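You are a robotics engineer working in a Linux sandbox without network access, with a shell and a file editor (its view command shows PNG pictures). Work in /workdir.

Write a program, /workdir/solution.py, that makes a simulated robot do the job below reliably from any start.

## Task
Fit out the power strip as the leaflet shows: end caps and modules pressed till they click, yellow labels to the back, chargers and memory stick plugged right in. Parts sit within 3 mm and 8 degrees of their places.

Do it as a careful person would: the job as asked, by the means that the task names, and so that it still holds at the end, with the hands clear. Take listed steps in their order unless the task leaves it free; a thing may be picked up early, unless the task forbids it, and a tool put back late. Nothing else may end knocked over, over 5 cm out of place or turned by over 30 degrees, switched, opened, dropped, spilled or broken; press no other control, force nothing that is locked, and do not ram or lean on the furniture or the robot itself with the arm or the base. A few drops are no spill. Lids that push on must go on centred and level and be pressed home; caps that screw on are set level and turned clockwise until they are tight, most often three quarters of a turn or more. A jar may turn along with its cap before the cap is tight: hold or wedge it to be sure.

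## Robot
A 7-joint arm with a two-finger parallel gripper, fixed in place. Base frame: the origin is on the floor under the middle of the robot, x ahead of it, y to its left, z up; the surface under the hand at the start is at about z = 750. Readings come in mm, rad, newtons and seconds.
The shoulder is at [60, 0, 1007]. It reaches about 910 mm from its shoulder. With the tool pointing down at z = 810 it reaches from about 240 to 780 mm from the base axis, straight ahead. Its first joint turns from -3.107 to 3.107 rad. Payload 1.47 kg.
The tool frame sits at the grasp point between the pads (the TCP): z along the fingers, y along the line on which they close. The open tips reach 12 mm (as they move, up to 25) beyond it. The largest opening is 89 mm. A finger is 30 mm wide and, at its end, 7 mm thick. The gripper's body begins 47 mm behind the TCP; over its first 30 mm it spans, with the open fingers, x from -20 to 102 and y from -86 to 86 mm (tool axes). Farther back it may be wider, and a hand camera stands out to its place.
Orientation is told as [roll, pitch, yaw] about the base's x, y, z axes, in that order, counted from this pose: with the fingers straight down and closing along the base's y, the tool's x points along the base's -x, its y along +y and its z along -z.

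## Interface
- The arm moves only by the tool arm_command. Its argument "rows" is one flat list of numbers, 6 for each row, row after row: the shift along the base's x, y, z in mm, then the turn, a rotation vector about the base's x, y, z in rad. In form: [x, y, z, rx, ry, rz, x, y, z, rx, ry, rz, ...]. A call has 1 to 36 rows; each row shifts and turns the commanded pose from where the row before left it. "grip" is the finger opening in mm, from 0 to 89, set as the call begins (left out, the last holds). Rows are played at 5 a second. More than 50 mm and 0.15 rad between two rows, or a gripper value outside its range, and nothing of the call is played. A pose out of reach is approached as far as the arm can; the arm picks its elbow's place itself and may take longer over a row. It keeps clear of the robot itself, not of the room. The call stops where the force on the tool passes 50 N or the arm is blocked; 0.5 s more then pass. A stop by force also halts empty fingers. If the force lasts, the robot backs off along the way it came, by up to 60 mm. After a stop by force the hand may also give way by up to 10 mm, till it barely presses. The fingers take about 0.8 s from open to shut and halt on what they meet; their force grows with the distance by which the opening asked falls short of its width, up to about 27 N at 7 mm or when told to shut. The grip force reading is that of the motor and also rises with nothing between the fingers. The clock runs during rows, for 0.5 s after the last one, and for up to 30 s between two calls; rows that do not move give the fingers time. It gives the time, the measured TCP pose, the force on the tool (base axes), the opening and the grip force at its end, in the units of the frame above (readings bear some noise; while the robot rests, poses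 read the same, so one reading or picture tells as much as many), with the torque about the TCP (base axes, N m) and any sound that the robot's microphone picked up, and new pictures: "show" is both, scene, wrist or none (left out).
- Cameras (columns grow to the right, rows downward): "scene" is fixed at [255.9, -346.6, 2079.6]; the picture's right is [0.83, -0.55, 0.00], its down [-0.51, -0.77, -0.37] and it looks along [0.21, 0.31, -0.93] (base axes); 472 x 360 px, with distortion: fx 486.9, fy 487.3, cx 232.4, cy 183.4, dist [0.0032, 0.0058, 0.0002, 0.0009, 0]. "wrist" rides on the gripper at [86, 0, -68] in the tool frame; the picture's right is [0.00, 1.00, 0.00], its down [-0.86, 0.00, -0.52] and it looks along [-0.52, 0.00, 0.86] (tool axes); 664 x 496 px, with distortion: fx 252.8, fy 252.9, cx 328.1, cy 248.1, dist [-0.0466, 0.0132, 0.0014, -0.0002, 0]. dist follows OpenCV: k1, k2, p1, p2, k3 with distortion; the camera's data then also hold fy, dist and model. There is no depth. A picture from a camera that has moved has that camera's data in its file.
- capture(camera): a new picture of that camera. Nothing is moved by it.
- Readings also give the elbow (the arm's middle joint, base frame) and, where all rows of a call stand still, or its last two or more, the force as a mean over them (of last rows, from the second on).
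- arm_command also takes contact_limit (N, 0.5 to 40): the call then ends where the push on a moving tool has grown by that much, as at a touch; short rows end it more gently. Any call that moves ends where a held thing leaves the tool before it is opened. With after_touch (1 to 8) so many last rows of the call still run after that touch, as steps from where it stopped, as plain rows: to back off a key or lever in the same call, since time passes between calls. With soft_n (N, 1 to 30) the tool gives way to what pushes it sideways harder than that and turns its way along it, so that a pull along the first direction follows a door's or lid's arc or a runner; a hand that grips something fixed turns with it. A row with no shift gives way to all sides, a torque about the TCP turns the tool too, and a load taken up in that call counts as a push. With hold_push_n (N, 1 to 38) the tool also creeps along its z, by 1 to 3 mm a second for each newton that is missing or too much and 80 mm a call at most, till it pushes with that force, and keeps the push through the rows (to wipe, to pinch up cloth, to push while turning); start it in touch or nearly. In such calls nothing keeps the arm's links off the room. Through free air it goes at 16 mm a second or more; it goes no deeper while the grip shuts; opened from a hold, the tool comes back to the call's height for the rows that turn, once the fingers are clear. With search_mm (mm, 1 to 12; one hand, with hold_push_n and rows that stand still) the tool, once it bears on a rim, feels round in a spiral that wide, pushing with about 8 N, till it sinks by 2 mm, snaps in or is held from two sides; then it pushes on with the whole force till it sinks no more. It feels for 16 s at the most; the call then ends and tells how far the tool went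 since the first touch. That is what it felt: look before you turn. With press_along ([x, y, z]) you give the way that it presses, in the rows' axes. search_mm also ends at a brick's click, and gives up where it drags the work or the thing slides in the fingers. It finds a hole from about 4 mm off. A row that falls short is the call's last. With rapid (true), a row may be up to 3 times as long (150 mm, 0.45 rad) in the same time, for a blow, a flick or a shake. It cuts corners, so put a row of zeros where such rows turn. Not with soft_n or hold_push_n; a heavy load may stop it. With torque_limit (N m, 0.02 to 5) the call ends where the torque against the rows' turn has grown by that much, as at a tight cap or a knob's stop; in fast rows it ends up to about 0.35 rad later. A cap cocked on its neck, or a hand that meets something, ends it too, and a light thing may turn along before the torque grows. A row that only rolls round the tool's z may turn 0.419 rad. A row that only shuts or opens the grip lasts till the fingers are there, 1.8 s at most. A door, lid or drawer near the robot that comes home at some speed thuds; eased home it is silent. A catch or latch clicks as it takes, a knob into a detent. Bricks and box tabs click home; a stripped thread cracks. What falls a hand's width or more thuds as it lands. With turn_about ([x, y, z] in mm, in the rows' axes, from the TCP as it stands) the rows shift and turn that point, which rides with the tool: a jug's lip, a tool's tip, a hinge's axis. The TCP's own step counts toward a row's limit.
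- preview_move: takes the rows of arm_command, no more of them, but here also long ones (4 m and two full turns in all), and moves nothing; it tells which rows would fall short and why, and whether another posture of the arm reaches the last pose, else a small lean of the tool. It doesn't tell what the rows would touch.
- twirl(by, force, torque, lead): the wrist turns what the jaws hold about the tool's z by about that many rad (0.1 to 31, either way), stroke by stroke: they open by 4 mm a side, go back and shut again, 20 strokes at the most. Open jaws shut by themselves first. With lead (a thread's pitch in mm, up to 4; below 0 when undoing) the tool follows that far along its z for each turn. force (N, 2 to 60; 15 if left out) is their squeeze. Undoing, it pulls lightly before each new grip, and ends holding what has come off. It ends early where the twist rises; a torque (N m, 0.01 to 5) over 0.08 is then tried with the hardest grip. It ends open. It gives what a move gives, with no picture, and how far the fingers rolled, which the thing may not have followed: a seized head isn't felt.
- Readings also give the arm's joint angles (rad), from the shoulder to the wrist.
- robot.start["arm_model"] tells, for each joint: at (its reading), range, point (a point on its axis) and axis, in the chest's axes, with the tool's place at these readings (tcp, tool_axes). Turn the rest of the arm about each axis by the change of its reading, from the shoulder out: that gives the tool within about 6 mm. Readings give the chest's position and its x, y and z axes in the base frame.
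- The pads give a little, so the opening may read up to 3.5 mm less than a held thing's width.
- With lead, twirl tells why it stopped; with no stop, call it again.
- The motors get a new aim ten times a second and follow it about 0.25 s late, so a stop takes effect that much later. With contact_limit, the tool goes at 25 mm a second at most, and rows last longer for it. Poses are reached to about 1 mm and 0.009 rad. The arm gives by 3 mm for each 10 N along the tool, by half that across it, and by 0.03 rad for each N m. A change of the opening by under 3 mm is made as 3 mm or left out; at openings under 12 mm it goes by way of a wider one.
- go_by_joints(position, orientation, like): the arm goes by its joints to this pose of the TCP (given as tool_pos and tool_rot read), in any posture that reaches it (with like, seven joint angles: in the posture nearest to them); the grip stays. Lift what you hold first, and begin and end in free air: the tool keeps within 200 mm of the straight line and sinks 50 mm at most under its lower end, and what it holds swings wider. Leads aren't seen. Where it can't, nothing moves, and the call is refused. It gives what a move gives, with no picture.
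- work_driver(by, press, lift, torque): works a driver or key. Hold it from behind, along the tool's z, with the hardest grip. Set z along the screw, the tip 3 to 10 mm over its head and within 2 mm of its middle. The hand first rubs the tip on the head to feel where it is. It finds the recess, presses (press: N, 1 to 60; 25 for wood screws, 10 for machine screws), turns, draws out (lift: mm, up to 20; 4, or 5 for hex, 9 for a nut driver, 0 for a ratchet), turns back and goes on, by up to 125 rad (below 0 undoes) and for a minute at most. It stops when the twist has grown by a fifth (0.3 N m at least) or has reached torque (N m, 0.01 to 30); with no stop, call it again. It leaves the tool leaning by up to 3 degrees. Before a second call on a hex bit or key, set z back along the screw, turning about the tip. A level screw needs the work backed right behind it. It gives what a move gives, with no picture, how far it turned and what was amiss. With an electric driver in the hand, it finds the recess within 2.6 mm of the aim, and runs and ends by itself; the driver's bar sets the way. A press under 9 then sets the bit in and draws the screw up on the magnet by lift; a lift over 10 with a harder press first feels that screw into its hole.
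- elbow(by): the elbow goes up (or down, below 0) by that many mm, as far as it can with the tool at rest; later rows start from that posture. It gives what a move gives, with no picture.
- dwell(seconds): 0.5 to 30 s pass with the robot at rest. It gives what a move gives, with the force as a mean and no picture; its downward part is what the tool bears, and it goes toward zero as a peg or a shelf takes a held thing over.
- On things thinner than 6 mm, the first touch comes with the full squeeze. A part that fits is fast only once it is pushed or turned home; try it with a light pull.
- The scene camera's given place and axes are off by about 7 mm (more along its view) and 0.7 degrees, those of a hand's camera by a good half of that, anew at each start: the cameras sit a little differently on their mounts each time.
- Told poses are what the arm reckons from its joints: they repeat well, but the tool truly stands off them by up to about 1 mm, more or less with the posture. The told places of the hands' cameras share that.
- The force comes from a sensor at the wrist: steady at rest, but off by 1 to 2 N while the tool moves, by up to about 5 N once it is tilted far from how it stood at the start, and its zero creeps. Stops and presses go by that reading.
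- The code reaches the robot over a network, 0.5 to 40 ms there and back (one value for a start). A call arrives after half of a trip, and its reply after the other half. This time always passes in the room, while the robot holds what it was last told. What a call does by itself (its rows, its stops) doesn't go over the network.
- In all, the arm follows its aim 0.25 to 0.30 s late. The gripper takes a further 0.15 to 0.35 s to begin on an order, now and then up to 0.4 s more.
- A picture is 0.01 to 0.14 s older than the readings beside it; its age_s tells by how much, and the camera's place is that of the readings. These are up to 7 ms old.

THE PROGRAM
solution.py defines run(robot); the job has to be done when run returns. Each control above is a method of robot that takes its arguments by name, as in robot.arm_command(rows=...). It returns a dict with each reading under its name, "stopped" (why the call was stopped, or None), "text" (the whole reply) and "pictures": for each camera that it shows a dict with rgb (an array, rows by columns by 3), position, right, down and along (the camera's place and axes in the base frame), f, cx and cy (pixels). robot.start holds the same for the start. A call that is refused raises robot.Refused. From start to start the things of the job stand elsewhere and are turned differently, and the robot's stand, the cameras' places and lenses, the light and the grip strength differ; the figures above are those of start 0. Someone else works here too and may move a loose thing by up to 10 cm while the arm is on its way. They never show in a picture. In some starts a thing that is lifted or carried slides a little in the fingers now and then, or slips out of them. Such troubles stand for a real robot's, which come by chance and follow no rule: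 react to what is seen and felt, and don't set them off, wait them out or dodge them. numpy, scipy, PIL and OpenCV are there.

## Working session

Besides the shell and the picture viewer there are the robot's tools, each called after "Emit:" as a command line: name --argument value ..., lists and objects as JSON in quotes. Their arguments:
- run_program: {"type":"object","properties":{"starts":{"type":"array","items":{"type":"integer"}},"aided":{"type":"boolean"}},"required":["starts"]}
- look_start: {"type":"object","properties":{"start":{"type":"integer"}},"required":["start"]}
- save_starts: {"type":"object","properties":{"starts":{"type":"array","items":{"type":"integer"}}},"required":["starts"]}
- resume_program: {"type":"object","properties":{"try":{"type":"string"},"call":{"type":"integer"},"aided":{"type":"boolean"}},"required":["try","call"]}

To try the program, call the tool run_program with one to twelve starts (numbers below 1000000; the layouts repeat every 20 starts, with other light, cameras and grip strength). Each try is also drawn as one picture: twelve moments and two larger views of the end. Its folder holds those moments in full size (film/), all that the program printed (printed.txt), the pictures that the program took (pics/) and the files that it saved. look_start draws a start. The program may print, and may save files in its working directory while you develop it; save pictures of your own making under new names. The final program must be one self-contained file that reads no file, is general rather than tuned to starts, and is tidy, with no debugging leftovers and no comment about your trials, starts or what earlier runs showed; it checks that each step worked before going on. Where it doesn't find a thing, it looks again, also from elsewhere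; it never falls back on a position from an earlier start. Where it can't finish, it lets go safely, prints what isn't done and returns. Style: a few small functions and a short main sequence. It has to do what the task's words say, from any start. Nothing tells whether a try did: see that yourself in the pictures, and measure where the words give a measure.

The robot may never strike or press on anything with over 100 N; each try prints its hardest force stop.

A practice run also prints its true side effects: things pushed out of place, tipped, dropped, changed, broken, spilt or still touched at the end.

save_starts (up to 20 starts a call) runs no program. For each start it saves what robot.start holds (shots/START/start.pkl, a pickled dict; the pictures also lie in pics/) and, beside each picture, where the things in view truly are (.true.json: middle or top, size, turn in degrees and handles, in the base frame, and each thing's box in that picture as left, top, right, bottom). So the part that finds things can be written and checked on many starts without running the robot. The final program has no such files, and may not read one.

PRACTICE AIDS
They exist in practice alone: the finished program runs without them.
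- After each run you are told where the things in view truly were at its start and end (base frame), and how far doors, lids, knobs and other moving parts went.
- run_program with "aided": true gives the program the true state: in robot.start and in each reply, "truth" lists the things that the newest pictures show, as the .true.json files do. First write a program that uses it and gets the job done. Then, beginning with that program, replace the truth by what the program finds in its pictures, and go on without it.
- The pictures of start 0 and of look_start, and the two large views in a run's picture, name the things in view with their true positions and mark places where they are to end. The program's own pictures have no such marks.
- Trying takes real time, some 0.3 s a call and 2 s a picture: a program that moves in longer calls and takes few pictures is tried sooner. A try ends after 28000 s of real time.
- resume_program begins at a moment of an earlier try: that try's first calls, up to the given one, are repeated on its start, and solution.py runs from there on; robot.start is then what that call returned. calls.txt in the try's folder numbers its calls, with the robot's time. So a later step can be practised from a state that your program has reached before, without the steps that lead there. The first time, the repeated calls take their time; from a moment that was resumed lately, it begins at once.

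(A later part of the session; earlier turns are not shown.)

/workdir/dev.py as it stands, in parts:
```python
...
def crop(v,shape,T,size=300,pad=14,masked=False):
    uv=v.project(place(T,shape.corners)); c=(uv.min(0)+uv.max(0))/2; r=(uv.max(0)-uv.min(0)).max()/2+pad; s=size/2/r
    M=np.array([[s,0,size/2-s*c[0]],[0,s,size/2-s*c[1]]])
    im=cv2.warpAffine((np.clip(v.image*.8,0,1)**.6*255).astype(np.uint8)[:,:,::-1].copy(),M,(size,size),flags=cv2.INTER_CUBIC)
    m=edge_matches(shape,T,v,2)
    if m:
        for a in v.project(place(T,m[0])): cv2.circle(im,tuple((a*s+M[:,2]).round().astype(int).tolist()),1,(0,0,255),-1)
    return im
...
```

Emit:
run_program --starts '[410,411,412,413,414,415,416,417,418,419]' --aided false

```text
start 410: the program ran to its end; ended at 669 s after 409 calls; force stops 0; side effects: none; picture: runs/042_start410/film.png
truly, at the start (base frame, mm): power strip middle [570.0, 110.0, 771.0], turned -90.0 degrees; end cap middle [543.0, -143.0, 776.0], turned -113.0 degrees; end cap middle [519.0, -225.0, 776.0], turned -96.0 degrees; switch module middle [635.0, 415.0, 773.0], turned -86.0 degrees; white socket module middle [635.0, 337.0, 773.0], turned -96.0 degrees; orange socket module middle [635.0, 493.0, 773.0], turned -81.0 degrees; usb module middle [550.0, 385.0, 773.0], turned -93.0 degrees; network module middle [550.0, 495.0, 773.0], turned -85.0 degrees; video module middle [450.0, 176.0, 760.0], turned -62.0 degrees; blank module middle [550.0, 440.0, 773.0], turned -88.0 degrees; white charger middle [611.0, -220.0, 791.0], turned -106.0 degrees; black charger middle [631.0, -153.0, 791.0], turned -106.0 degrees; memory stick middle [592.0, -289.0, 791.0], turned -106.0 degrees; parts tray middle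 [587.0, -213.0, 763.0], turned -106.0 degrees; spray head middle [816.0, -136.0, 884.0], turned -71.0 degrees; parts tray middle [615.0, 415.0, 755.0], turned -90.0 degrees
truly, at the end (base frame, mm): power strip middle [570.0, 110.0, 771.0], turned -90.0 degrees; end cap middle [570.0, -21.0, 781.0], turned -90.0 degrees; end cap middle [570.0, 241.0, 781.0], turned -90.0 degrees; switch module middle [570.0, 202.0, 784.0], turned -90.0 degrees; white socket module middle [570.0, 157.0, 784.0], turned -90.0 degrees; orange socket module middle [570.0, 111.0, 784.0], turned -90.0 degrees; usb module middle [570.0, 76.0, 783.0], turned -89.0 degrees; network module middle [570.0, 53.0, 784.0], turned -90.0 degrees; video module middle [570.0, 29.0, 784.0], turned -90.0 degrees; blank module middle [570.0, 6.0, 784.0], turned -90.0 degrees; white charger middle [570.0, 157.0, 819.0], turned -90.0 degrees; black charger middle [570.0, 111.0, 819.0], turned -90.0 degrees; memory stick middle [570.0, 76.0, 818.0], turned -88.0 degrees; spray head middle [816.0, -136.0, 884.0], turned -71.0 degrees; leaflet middle [877.0, 167.0, 883.0], turned -100.0 degrees; spray bottle middle [814.0, -131.0, 850.0], turned -71.0 degrees
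switch module: the fingers met something beside it; looking again
The strip is fitted out.

start 411: the program ran to its end; ended at 634 s after 354 calls; force stops 0; side effects: none; picture: runs/042_start411/film.png
truly, at the start (base frame, mm): power strip middle [547.0, 0.0, 771.0], turned 101.0 degrees; end cap middle [511.0, -244.0, 776.0], turned -101.0 degrees; end cap middle [505.0, -329.0, 776.0], turned -84.0 degrees; switch module middle [585.0, 315.0, 773.0], turned -86.0 degrees; white socket module middle [585.0, 237.0, 773.0], turned -96.0 degrees; orange socket module middle [585.0, 393.0, 773.0], turned -81.0 degrees; usb module middle [500.0, 285.0, 773.0], turned -93.0 degrees; network module middle [500.0, 395.0, 773.0], turned -85.0 degrees; video module middle [421.0, 242.0, 760.0], turned -174.0 degrees; blank module middle [500.0, 340.0, 773.0], turned -88.0 degrees; white charger middle [594.0, -306.0, 791.0], turned -94.0 degrees; black charger middle [599.0, -236.0, 791.0], turned -94.0 degrees; memory stick middle [589.0, -377.0, 791.0], turned -94.0 degrees
truly, at the end (base frame, mm): power strip middle [547.0, 0.0, 771.0], turned 101.0 degrees; end cap middle [523.0, 129.0, 781.0], turned 100.0 degrees; end cap middle [571.0, -129.0, 781.0], turned 101.0 degrees; switch module middle [564.0, -91.0, 784.0], turned 100.0 degrees; white socket module middle [556.0, -46.0, 784.0], turned 101.0 degrees; orange socket module middle [547.0, -1.0, 784.0], turned 101.0 degrees; usb module middle [541.0, 33.0, 783.0], turned 101.0 degrees; network module middle [537.0, 56.0, 784.0], turned 100.0 degrees; video module middle [533.0, 79.0, 784.0], turned 100.0 degrees; blank module middle [528.0, 102.0, 784.0], turned 101.0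 degrees; white charger middle [556.0, -46.0, 819.0], turned 101.0 degrees; black charger middle [547.0, -1.0, 819.0], turned 101.0 degrees; memory stick middle [541.0, 33.0, 819.0], turned 102.0 degrees; leaflet middle [799.0, 73.0, 883.0], turned -89.0 degrees; spray head middle [766.0, -236.0, 884.0], turned -71.0 degrees; parts tray middle [565.0, 315.0, 755.0], turned -90.0 degrees
truly, parts that move: spray trigger turns from 0 (shut) to 19 (open) degrees: -0 at the start, -0 to -0 on the way, -0 at the end; spray nozzle turns from 0 (shut) to 90 (open) degrees: 0 at the start, 0 to 0 on the way, 0 at the end
The strip is fitted out.

start 412: the program ran to its end; ended at 577 s after 362 calls; force stops 0; side effects: none; picture: runs/042_start412/film.png
truly, at the start (base frame, mm): power strip middle [546.0, 53.0, 771.0], turned -109.0 degrees; end cap middle [502.0, -218.0, 776.0], turned -94.0 degrees; end cap middle [506.0, -303.0, 776.0], turned -77.0 degrees; switch module middle [576.0, 352.0, 773.0], turned -85.0 degrees; white socket module middle [577.0, 274.0, 773.0], turned -95.0 degrees; orange socket module middle [575.0, 430.0, 773.0], turned -80.0 degrees; usb module middle [491.0, 321.0, 773.0], turned -92.0 degrees; network module middle [490.0, 431.0, 773.0], turned -84.0 degrees; video module middle [493.0, 284.0, 764.0], turned 89.0 degrees; blank module middle [490.0, 376.0, 773.0], turned -87.0 degrees; white charger middle [592.0, -268.0, 791.0], turned -87.0 degrees; black charger middle [588.0, -198.0, 791.0], turned -87.0 degrees; memory stick middle [596.0, -340.0, 791.0], turned -87.0 degrees; spray head middle [766.0, -186.0, 884.0], turned -71.0 degrees; parts tray middle [567.0, -269.0, 763.0], turned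 -87.0 degrees; spray nozzle middle [783.0, -237.0, 995.0], turned to 0.0 degrees (shut 0.0, open 90.0)
truly, at the end (base frame, mm): power strip middle [546.0, 53.0, 771.0], turned -109.0 degrees; end cap middle [504.0, -71.0, 781.0], turned -109.0 degrees; end cap middle [588.0, 177.0, 781.0], turned -109.0 degrees; switch module middle [576.0, 140.0, 784.0], turned -109.0 degrees; white socket module middle [561.0, 97.0, 784.0], turned -109.0 degrees; orange socket module middle [546.0, 54.0, 784.0], turned -109.0 degrees; usb module middle [536.0, 21.0, 783.0], turned -109.0 degrees; network module middle [528.0, -1.0, 784.0], turned -109.0 degrees; video module middle [521.0, -23.0, 784.0], turned -109.0 degrees; blank module middle [513.0, -45.0, 783.0], turned -109.0 degrees; white charger middle [561.0, 97.0, 819.0], turned -109.0 degrees; black charger middle [546.0, 54.0, 819.0], turned -109.0 degrees; memory stick middle [536.0, 21.0, 818.0], turned -108.0 degrees; spray head middle [766.0, -186.0, 884.0], turned -71.0 degrees; leaflet middle [803.0, 161.0, 883.0], turned -87.0 degrees; spray bottle middle [764.0, -181.0, 850.0], turned -71.0 degrees
truly, parts that move: spray nozzle turns from 0 (shut) to 90 (open) degrees: 0 at the start, 0 to 0 on the way, 0 at the end; spray trigger turns from 0 (shut) to 19 (open) degrees: -0 at the start, -0 to -0 on the way, -0 at the end
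The strip is fitted out.

start 413: the program ran to its end; ended at 500 s after 323 calls; force stops 0; side effects: none; picture: runs/042_start413/film.png
truly, at the start (base frame, mm): power strip middle [570.0, 10.0, 771.0], turned -90.0 degrees; end cap middle [508.0, -278.0, 776.0], turned -85.0 degrees; end cap middle [526.0, -361.0, 776.0], turned -68.0 degrees; switch module middle [635.0, 315.0, 773.0], turned -86.0 degrees; white socket module middle [635.0, 237.0, 773.0], turned -96.0 degrees; orange socket module middle [635.0, 393.0, 773.0], turned -81.0 degrees; usb module middle [550.0, 285.0, 773.0], turned -93.0 degrees; network module middle [550.0, 395.0, 773.0], turned -85.0 degrees; video module middle [550.0, 232.0, 773.0], turned -98.0 degrees; blank module middle [550.0, 340.0, 773.0], turned -88.0 degrees; white charger middle [605.0, -313.0, 791.0], turned -78.0 degrees; black charger middle [590.0, -245.0, 791.0], turned -78.0 degrees; memory stick middle [620.0, -383.0, 791.0], turned -78.0 degrees; parts tray middle [615.0, 315.0, 755.0], turned -90.0 degrees
truly, at the end (base frame, mm): power strip middle [570.0, 10.0, 771.0], turned -90.0 degrees; end cap middle [570.0, 141.0, 781.0], turned -90.0 degrees; end cap middle [570.0, -121.0, 781.0], turned -90.0 degrees; switch module middle [570.0, 102.0, 784.0], turned -90.0 degrees; white socket module middle [570.0, 57.0, 784.0], turned -90.0 degrees; orange socket module middle [570.0, 11.0, 784.0], turned -90.0 degrees; usb module middle [571.0, -24.0, 783.0], turned -90.0 degrees; network module middle [570.0, -47.0, 784.0], turned -90.0 degrees; video module middle [570.0, -70.0, 784.0], turned -90.0 degrees; blank module middle [571.0, -94.0, 783.0], turned -90.0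 degrees; white charger middle [570.0, 57.0, 819.0], turned -90.0 degrees; black charger middle [570.0, 11.0, 819.0], turned -90.0 degrees; memory stick middle [571.0, -24.0, 818.0], turned -90.0 degrees; spray head middle [816.0, -236.0, 884.0], turned -71.0 degrees; spray trigger middle [826.0, -265.0, 960.0], turned to -0.0 degrees (shut 0.0, open 19.0); leaflet middle [881.0, 62.0, 883.0], turned -93.0 degrees
truly, parts that move: spray trigger turns from 0 (shut) to 19 (open) degrees: -0 at the start, -0 to -0 on the way, -0 at the end; spray nozzle turns from 0 (shut) to 90 (open) degrees: 0 at the start, 0 to 0 on the way, 0 at the end
The strip is fitted out.

start 414: the program ran to its end; ended at 575 s after 362 calls; force stops 0; side effects: none; picture: runs/042_start414/film.png
truly, at the start (base frame, mm): power strip middle [570.0, 60.0, 771.0], turned -90.0 degrees; end cap middle [507.0, -211.0, 776.0], turned -91.0 degrees; end cap middle [515.0, -296.0, 776.0], turned -74.0 degrees; switch module middle [635.0, 365.0, 773.0], turned -86.0 degrees; white socket module middle [635.0, 287.0, 773.0], turned -96.0 degrees; orange socket module middle [635.0, 443.0, 773.0], turned -81.0 degrees; usb module middle [550.0, 335.0, 773.0], turned -93.0 degrees; network module middle [550.0, 445.0, 773.0], turned -85.0 degrees; video module middle [431.0, 311.0, 760.0], turned 160.0 degrees; blank module middle [550.0, 390.0, 773.0], turned -88.0 degrees; white charger middle [599.0, -257.0, 791.0], turned -84.0 degrees; black charger middle [592.0, -187.0, 791.0], turned -84.0 degrees; memory stick middle [606.0, -329.0, 791.0], turned -84.0 degrees
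truly, at the end (base frame, mm): power strip middle [570.0, 60.0, 771.0], turned -90.0 degrees; end cap middle [570.0, -71.0, 781.0], turned -90.0 degrees; end cap middle [570.0, 191.0, 781.0], turned -90.0 degrees; switch module middle [570.0, 152.0, 784.0], turned -90.0 degrees; white socket module middle [570.0, 106.0, 784.0], turned -90.0 degrees; orange socket module middle [570.0, 61.0, 784.0], turned -90.0 degrees; usb module middle [570.0, 26.0, 783.0], turned -90.0 degrees; network module middle [570.0, 3.0, 784.0], turned -90.0 degrees; video module middle [570.0, -21.0, 784.0], turned -90.0 degrees; blank module middle [570.0, -44.0, 784.0], turned -90.0 degrees; white charger middle [570.0, 106.0, 819.0], turned -90.0 degrees; black charger middle [570.0, 61.0, 819.0], turned -90.0 degrees; memory stick middle [570.0, 26.0, 819.0], turned -90.0 degrees; spray head middle [816.0, -186.0, 884.0], turned -71.0 degrees; spray bottle middle [814.0, -181.0, 850.0], turned -71.0 degrees; leaflet middle [863.0, 171.0, 883.0], turned -89.0 degrees
truly, parts that move: spray nozzle turns from 0 (shut) to 90 (open) degrees: 0 at the start, 0 to 0 on the way, 0 at the end
The strip is fitted out.

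start 415: the program ran to its end; ended at 688 s after 410 calls; force stops 0; side effects: none; picture: runs/042_start415/film.png
truly, at the start (base frame, mm): power strip middle [533.0, 16.0, 771.0], turned -112.0 degrees; end cap middle [497.0, -284.0, 776.0], turned -84.0 degrees; end cap middle [516.0, -367.0, 776.0], turned -67.0 degrees; switch module middle [585.0, 315.0, 773.0], turned -86.0 degrees; white socket module middle [585.0, 237.0, 773.0], turned -96.0 degrees; orange socket module middle [585.0, 393.0, 773.0], turned -81.0 degrees; usb module middle [500.0, 285.0, 773.0], turned -93.0 degrees; network module middle [500.0, 395.0, 773.0], turned -85.0 degrees; video module middle [404.0, 260.0, 760.0], turned 44.0 degrees; blank module middle [500.0, 340.0, 773.0], turned -88.0 degrees; white charger middle [594.0, -318.0, 791.0], turned -77.0 degrees; black charger middle [579.0, -250.0, 791.0], turned -77.0 degrees; memory stick middle [610.0, -388.0, 791.0], turned -77.0 degrees; parts tray middle [565.0, 315.0, 755.0], turned -90.0 degrees; leaflet middle [819.0, 87.0, 883.0], turned -95.0 degrees
truly, at the end (base frame, mm): power strip middle [533.0, 16.0, 771.0], turned -112.0 degrees; end cap middle [582.0, 137.0, 781.0], turned -112.0 degrees; end cap middle [483.0, -105.0, 781.0], turned -112.0 degrees; switch module middle [568.0, 101.0, 784.0], turned -112.0 degrees; white socket module middle [550.0, 59.0, 784.0], turned -112.0 degrees; orange socket module middle [533.0, 17.0, 784.0], turned -112.0 degrees; usb module middle [520.0, -15.0, 783.0], turned -111.0 degrees; network module middle [511.0, -37.0, 784.0], turned -112.0 degrees; video module middle [503.0, -59.0, 784.0], turned -112.0 degrees; blank module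 middle [494.0, -80.0, 783.0], turned -112.0 degrees; white charger middle [550.0, 59.0, 819.0], turned -112.0 degrees; black charger middle [533.0, 17.0, 819.0], turned -112.0 degrees; memory stick middle [520.0, -15.0, 818.0], turned -112.0 degrees; spray head middle [766.0, -236.0, 884.0], turned -71.0 degrees; leaflet middle [819.0, 87.0, 883.0], turned -95.0 degrees; spray bottle middle [764.0, -231.0, 850.0], turned -71.0 degrees
switch module: it slipped out of the fingers; looking again
The strip is fitted out.

start 416: the program ran to its end; ended at 777 s after 446 calls; force stops 0; side effects: none; picture: runs/042_start416/film.png
truly, at the start (base frame, mm): power strip middle [620.0, -40.0, 771.0], turned -90.0 degrees; end cap middle [599.0, -330.0, 776.0], turned -104.0 degrees; end cap middle [588.0, -414.0, 776.0], turned -87.0 degrees; switch module middle [685.0, 265.0, 773.0], turned -86.0 degrees; white socket module middle [685.0, 187.0, 773.0], turned -96.0 degrees; orange socket module middle [685.0, 343.0, 773.0], turned -81.0 degrees; usb module middle [600.0, 235.0, 773.0], turned -93.0 degrees; network module middle [600.0, 345.0, 773.0], turned -85.0 degrees; video module middle [535.0, 78.0, 760.0], turned 5.0 degrees; blank module middle [600.0, 290.0, 773.0], turned -88.0 degrees; white charger middle [678.0, -396.0, 791.0], turned -97.0 degrees; black charger middle [687.0, -326.0, 791.0], turned -97.0 degrees; memory stick middle [669.0, -467.0, 791.0], turned -97.0 degrees; spray head middle [866.0, -286.0, 884.0], turned -71.0 degrees; parts tray middle [653.0, -393.0, 763.0], turned -97.0 degrees
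truly, at the end (base frame, mm): power strip middle [620.0, -40.0, 771.0], turned -90.0 degrees; end cap middle [620.0, 91.0, 781.0], turned -90.0 degrees; end cap middle [620.0, -171.0, 781.0], turned -90.0 degrees; switch module middle [620.0, 52.0, 784.0], turned -90.0 degrees; white socket module middle [620.0, 6.0, 784.0], turned -90.0 degrees; orange socket module middle [620.0, -39.0, 784.0], turned -90.0 degrees; usb module middle [621.0, -74.0, 783.0], turned -90.0 degrees; network module middle [620.0, -97.0, 784.0], turned -90.0 degrees; video module middle [620.0, -121.0, 784.0], turned -90.0 degrees; blank module middle [620.0, -144.0, 784.0], turned -90.0 degrees; white charger middle [620.0, 7.0, 819.0], turned -90.0 degrees; black charger middle [620.0, -40.0, 820.0], turned -90.0 degrees; memory stick middle [621.0, -74.0, 818.0], turned 90.0 degrees; spray head middle [866.0, -286.0, 884.0], turned -71.0 degrees; spray trigger middle [876.0, -315.0, 960.0], turned to -0.0 degrees (shut 0.0, open 19.0); leaflet middle [911.0, 42.0, 883.0], turned -84.0 degrees
truly, parts that move: spray trigger turns from 0 (shut) to 19 (open) degrees: -0 at the start, -0 to -0 on the way, -0 at the end
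white socket module: it slipped out of the fingers; looking again
The strip is fitted out.

start 417: the program ran to its end; ended at 584 s after 356 calls; force stops 0; side effects: none; picture: runs/042_start417/film.png
truly, at the start (base frame, mm): power strip middle [520.0, 60.0, 771.0], turned -90.0 degrees; end cap middle [479.0, -230.0, 776.0], turned -86.0 degrees; end cap middle [495.0, -313.0, 776.0], turned -69.0 degrees; switch module middle [585.0, 365.0, 773.0], turned -86.0 degrees; white socket module middle [585.0, 287.0, 773.0], turned -96.0 degrees; orange socket module middle [585.0, 443.0, 773.0], turned -81.0 degrees; usb module middle [500.0, 335.0, 773.0], turned -93.0 degrees; network module middle [500.0, 445.0, 773.0], turned -85.0 degrees; video module middle [389.0, 301.0, 760.0], turned 154.0 degrees; blank module middle [500.0, 390.0, 773.0], turned -88.0 degrees; white charger middle [575.0, -267.0, 791.0], turned -79.0 degrees; black charger middle [561.0, -198.0, 791.0], turned -79.0 degrees; memory stick middle [588.0, -338.0, 791.0], turned -79.0 degrees; parts tray middle [565.0, 365.0, 755.0], turned -90.0 degrees; leaflet middle [814.0, 109.0, 883.0], turned -92.0 degrees; spray head middle [766.0, -186.0, 884.0], turned -71.0 degrees
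truly, at the end (base frame, mm): power strip middle [520.0, 60.0, 771.0], turned -90.0 degrees; end cap middle [520.0, 191.0, 781.0], turned -90.0 degrees; end cap middle [520.0, -71.0, 781.0], turned -90.0 degrees; switch module middle [520.0, 152.0, 784.0], turned -90.0 degrees; white socket module middle [520.0, 107.0, 784.0], turned -90.0 degrees; orange socket module middle [520.0, 61.0, 784.0], turned -90.0 degrees; usb module middle [520.0, 26.0, 783.0], turned -90.0 degrees; network module middle [520.0, 3.0, 784.0], turned -90.0 degrees; video module middle [520.0, -21.0, 784.0], turned -90.0 degrees; blank module middle [520.0, -44.0, 784.0], turned -90.0 degrees; white charger middle [520.0, 107.0, 819.0], turned -90.0 degrees; black charger middle [520.0, 61.0, 819.0], turned -90.0 degrees; memory stick middle [520.0, 26.0, 818.0], turned -91.0 degrees; spray head middle [766.0, -186.0, 884.0], turned -71.0 degrees; leaflet middle [814.0, 109.0, 883.0], turned -92.0 degrees; spray bottle middle [764.0, -181.0, 850.0], turned -71.0 degrees
The strip is fitted out.

start 418: the program ran to its end; ended at 663 s after 398 calls; force stops 0; side effects: none; picture: runs/042_start418/film.png
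truly, at the start (base frame, mm): power strip middle [520.0, 60.0, 771.0], turned -90.0 degrees; end cap middle [463.0, -228.0, 776.0], turned -101.0 degrees; end cap middle [458.0, -313.0, 776.0], turned -84.0 degrees; switch module middle [578.0, 385.0, 773.0], turned -85.0 degrees; white socket module middle [580.0, 307.0, 773.0], turned -95.0 degrees; orange socket module middle [576.0, 463.0, 773.0], turned -80.0 degrees; usb module middle [494.0, 353.0, 773.0], turned -92.0 degrees; network module middle [491.0, 463.0, 773.0], turned -84.0 degrees; video module middle [495.0, 300.0, 773.0], turned -97.0 degrees; blank module middle [492.0, 408.0, 773.0], turned -87.0 degrees; white charger middle [546.0, -288.0, 791.0], turned -94.0 degrees; black charger middle [551.0, -218.0, 791.0], turned -94.0 degrees; memory stick middle [542.0, -360.0, 791.0], turned -94.0 degrees
truly, at the end (base frame, mm): power strip middle [519.0, 60.0, 771.0], turned -90.0 degrees; end cap middle [520.0, -71.0, 780.0], turned -90.0 degrees; end cap middle [519.0, 191.0, 781.0], turned -90.0 degrees; switch module middle [519.0, 153.0, 784.0], turned -90.0 degrees; white socket module middle [519.0, 107.0, 784.0], turned -90.0 degrees; orange socket module middle [519.0, 61.0, 784.0], turned -90.0 degrees; usb module middle [520.0, 26.0, 783.0], turned -90.0 degrees; network module middle [520.0, 3.0, 784.0], turned -90.0 degrees; video module middle [520.0, -20.0, 784.0], turned -90.0 degrees; blank module middle [520.0, -43.0, 784.0], turned -90.0 degrees; white charger middle [519.0, 107.0, 819.0], turned 90.0 degrees; black charger middle [519.0, 61.0, 819.0], turned -90.0 degrees; memory stick middle [520.0, 26.0, 818.0], turned -90.0 degrees; leaflet middle [780.0, 120.0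, 883.0], turned -90.0 degrees; spray head middle [766.0, -186.0, 884.0], turned -71.0 degrees; spray trigger middle [776.0, -215.0, 960.0], turned to -0.0 degrees (shut 0.0, open 19.0)
truly, parts that move: spray trigger turns from 0 (shut) to 19 (open) degrees: -0 at the start, -0 to -0 on the way, -0 at the end; spray nozzle turns from 0 (shut) to 90 (open) degrees: 0 at the start, 0 to 0 on the way, 0 at the end
white charger: it slipped out of the fingers; looking again
The strip is fitted out.

start 419: the program ran to its end; ended at 634 s after 391 calls; force stops 0; side effects: none; picture: runs/042_start419/film.png
truly, at the start (base frame, mm): power strip middle [520.0, 60.0, 771.0], turned -90.0 degrees; end cap middle [513.0, -228.0, 776.0], turned -108.0 degrees; end cap middle [497.0, -312.0, 776.0], turned -91.0 degrees; switch module middle [585.0, 365.0, 773.0], turned -86.0 degrees; white socket module middle [585.0, 287.0, 773.0], turned -96.0 degrees; orange socket module middle [585.0, 443.0, 773.0], turned -81.0 degrees; usb module middle [500.0, 335.0, 773.0], turned -93.0 degrees; network module middle [500.0, 445.0, 773.0], turned -85.0 degrees; video module middle [428.0, 305.0, 760.0], turned -52.0 degrees; blank module middle [500.0, 390.0, 773.0], turned -88.0 degrees; white charger middle [588.0, -298.0, 791.0], turned -101.0 degrees; black charger middle [601.0, -229.0, 791.0], turned -101.0 degrees; memory stick middle [575.0, -369.0, 791.0], turned -101.0 degrees; parts tray middle [565.0, 365.0, 755.0], turned -90.0 degrees; leaflet middle [811.0, 114.0, 883.0], turned -96.0 degrees
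truly, at the end (base frame, mm): power strip middle [520.0, 60.0, 771.0], turned -90.0 degrees; end cap middle [520.0, -71.0, 781.0], turned -90.0 degrees; end cap middle [520.0, 191.0, 781.0], turned -90.0 degrees; switch module middle [520.0, 152.0, 784.0], turned -90.0 degrees; white socket module middle [520.0, 107.0, 784.0], turned -90.0 degrees; orange socket module middle [520.0, 61.0, 784.0], turned -90.0 degrees; usb module middle [520.0, 26.0, 783.0], turned -90.0 degrees; network module middle [520.0, 3.0, 784.0], turned -90.0 degrees; video module middle [520.0, -21.0, 784.0], turned -90.0 degrees; blank module middle [520.0, -44.0, 783.0], turned -90.0 degrees; white charger middle [520.0, 106.0, 819.0], turned -90.0 degrees; black charger middle [520.0, 61.0, 819.0], turned -90.0 degrees; memory stick middle [520.0, 27.0, 819.0], turned -90.0 degrees; spray head middle [766.0, -186.0, 884.0], turned -71.0 degrees; leaflet middle [811.0, 114.0, 883.0], turned -96.0 degrees; spray bottle middle [764.0, -181.0, 850.0], turned -71.0 degrees
video module: the fingers met something beside it; looking again
The strip is fitted out.
```

```bash
cd /workdir && cmp solution.py runs/042_start419/solution.py && echo same && cat runs/039_*/printed.txt runs/042_*/printed.txt | sed -E 's/^[a-z ]+: //' | sort | uniq -c; python - <<'E'
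import glob, os
from PIL import Image, ImageDraw
W = Image.new('RGB', (5*300, 2*430))
for i, d in enumerate(sorted(glob.glob('runs/042_*'))):
    f = max(glob.glob(d + '/pics/*_wrist.png'), key=lambda f: int(os.path.basename(f).split('_')[0]))
    m = Image.open(f).convert('RGB').crop((178, 0, 478, 430)); ImageDraw.Draw(m).text((4, 4), d[-3:], fill=(255, 0, 0))
    W.paste(m, (300*(i % 5), 430*(i//5)))
W.save('/tmp/ends042.png')
E
```

```text
same
     20 The strip is fitted out.
      5 it slipped out of the fingers; looking again
      3 the fingers met something beside it; looking again
      1 the fingers missed it; looking again
```

View /tmp/ends042.png

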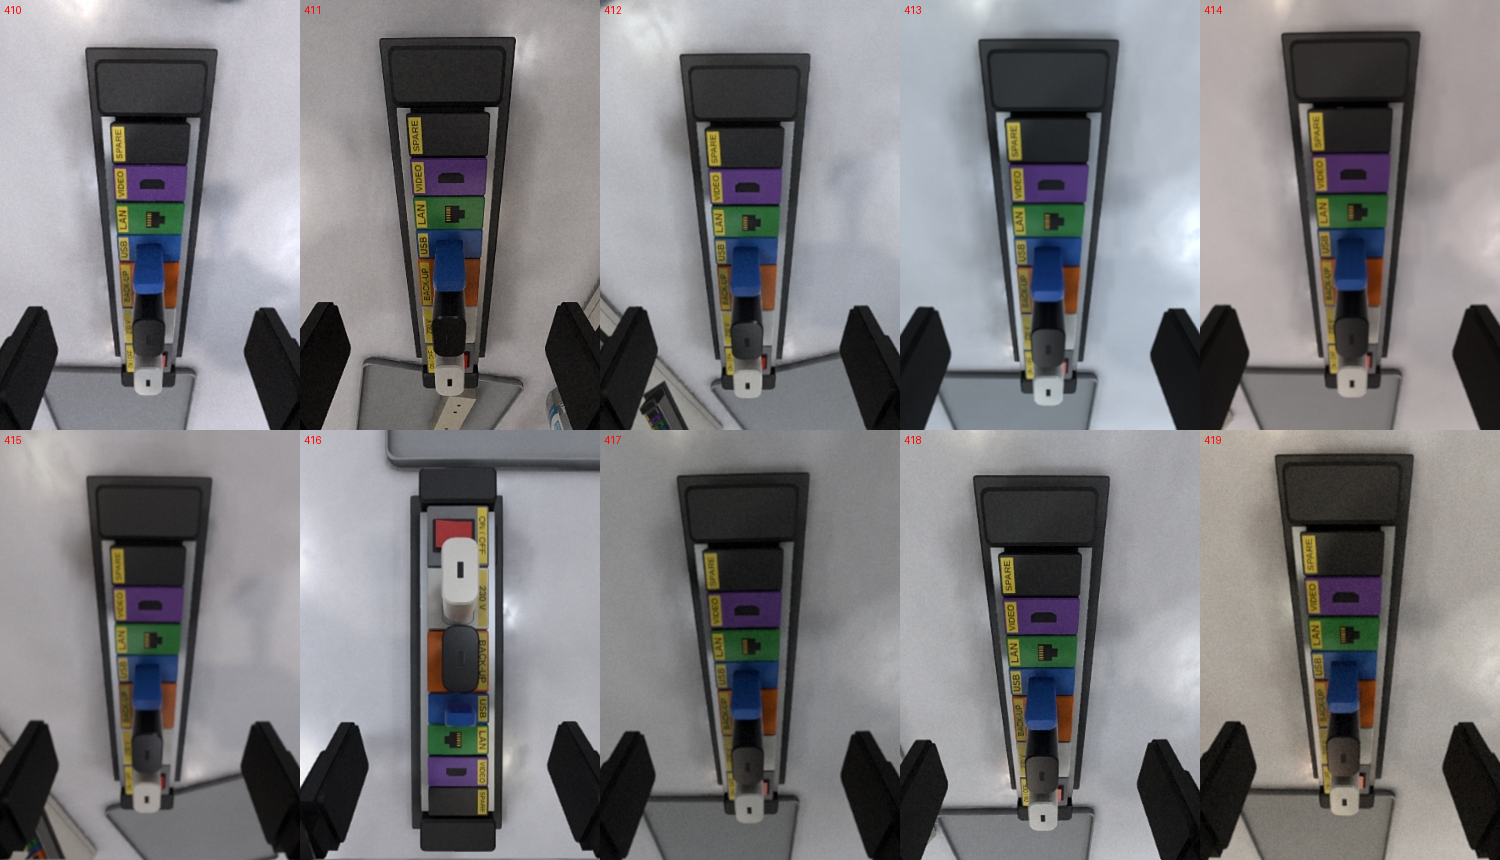

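View /workdir/runs/042_start416/film.png

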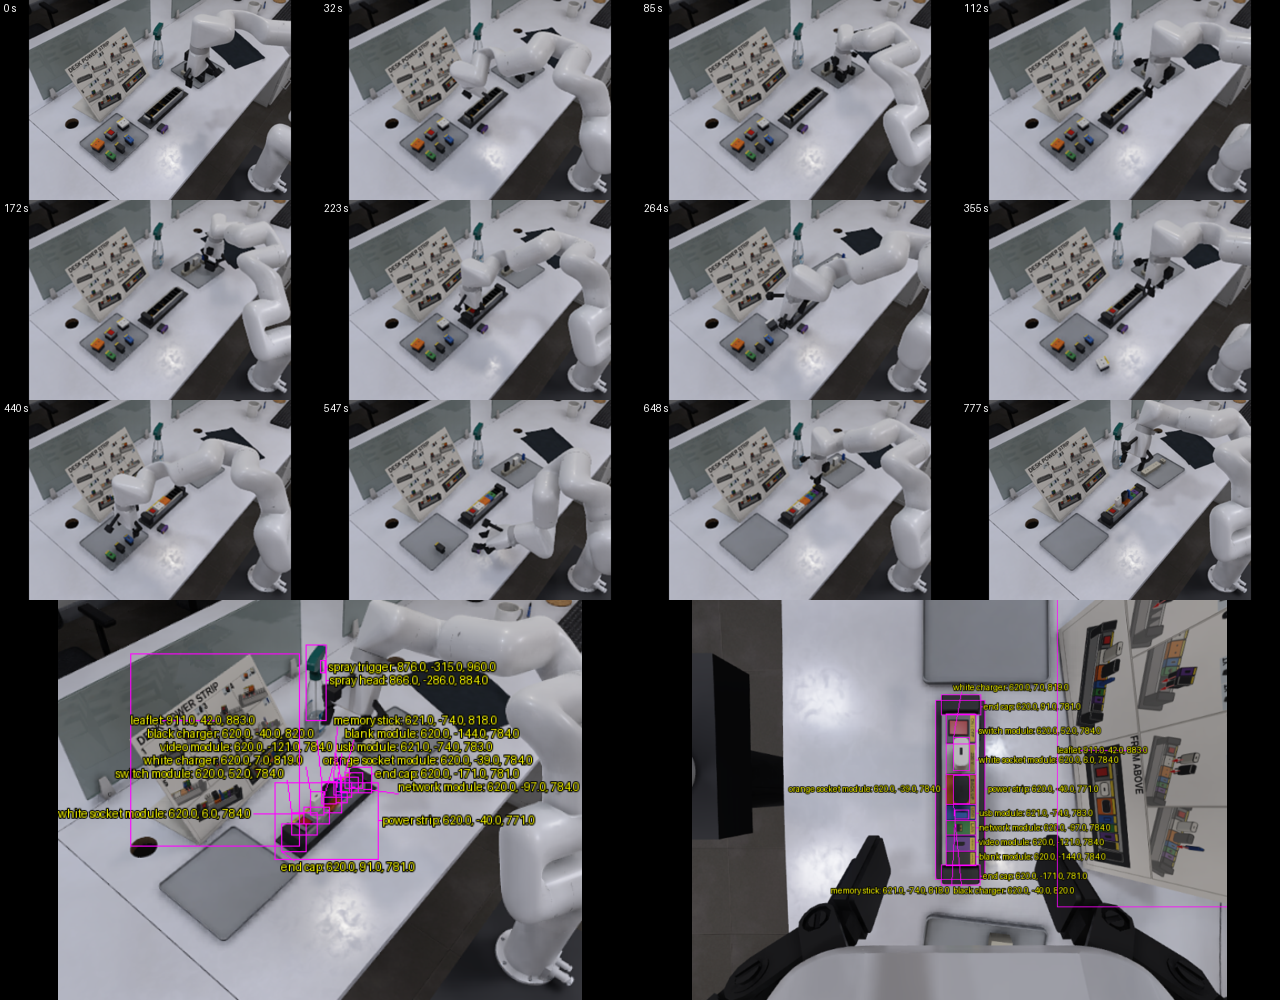

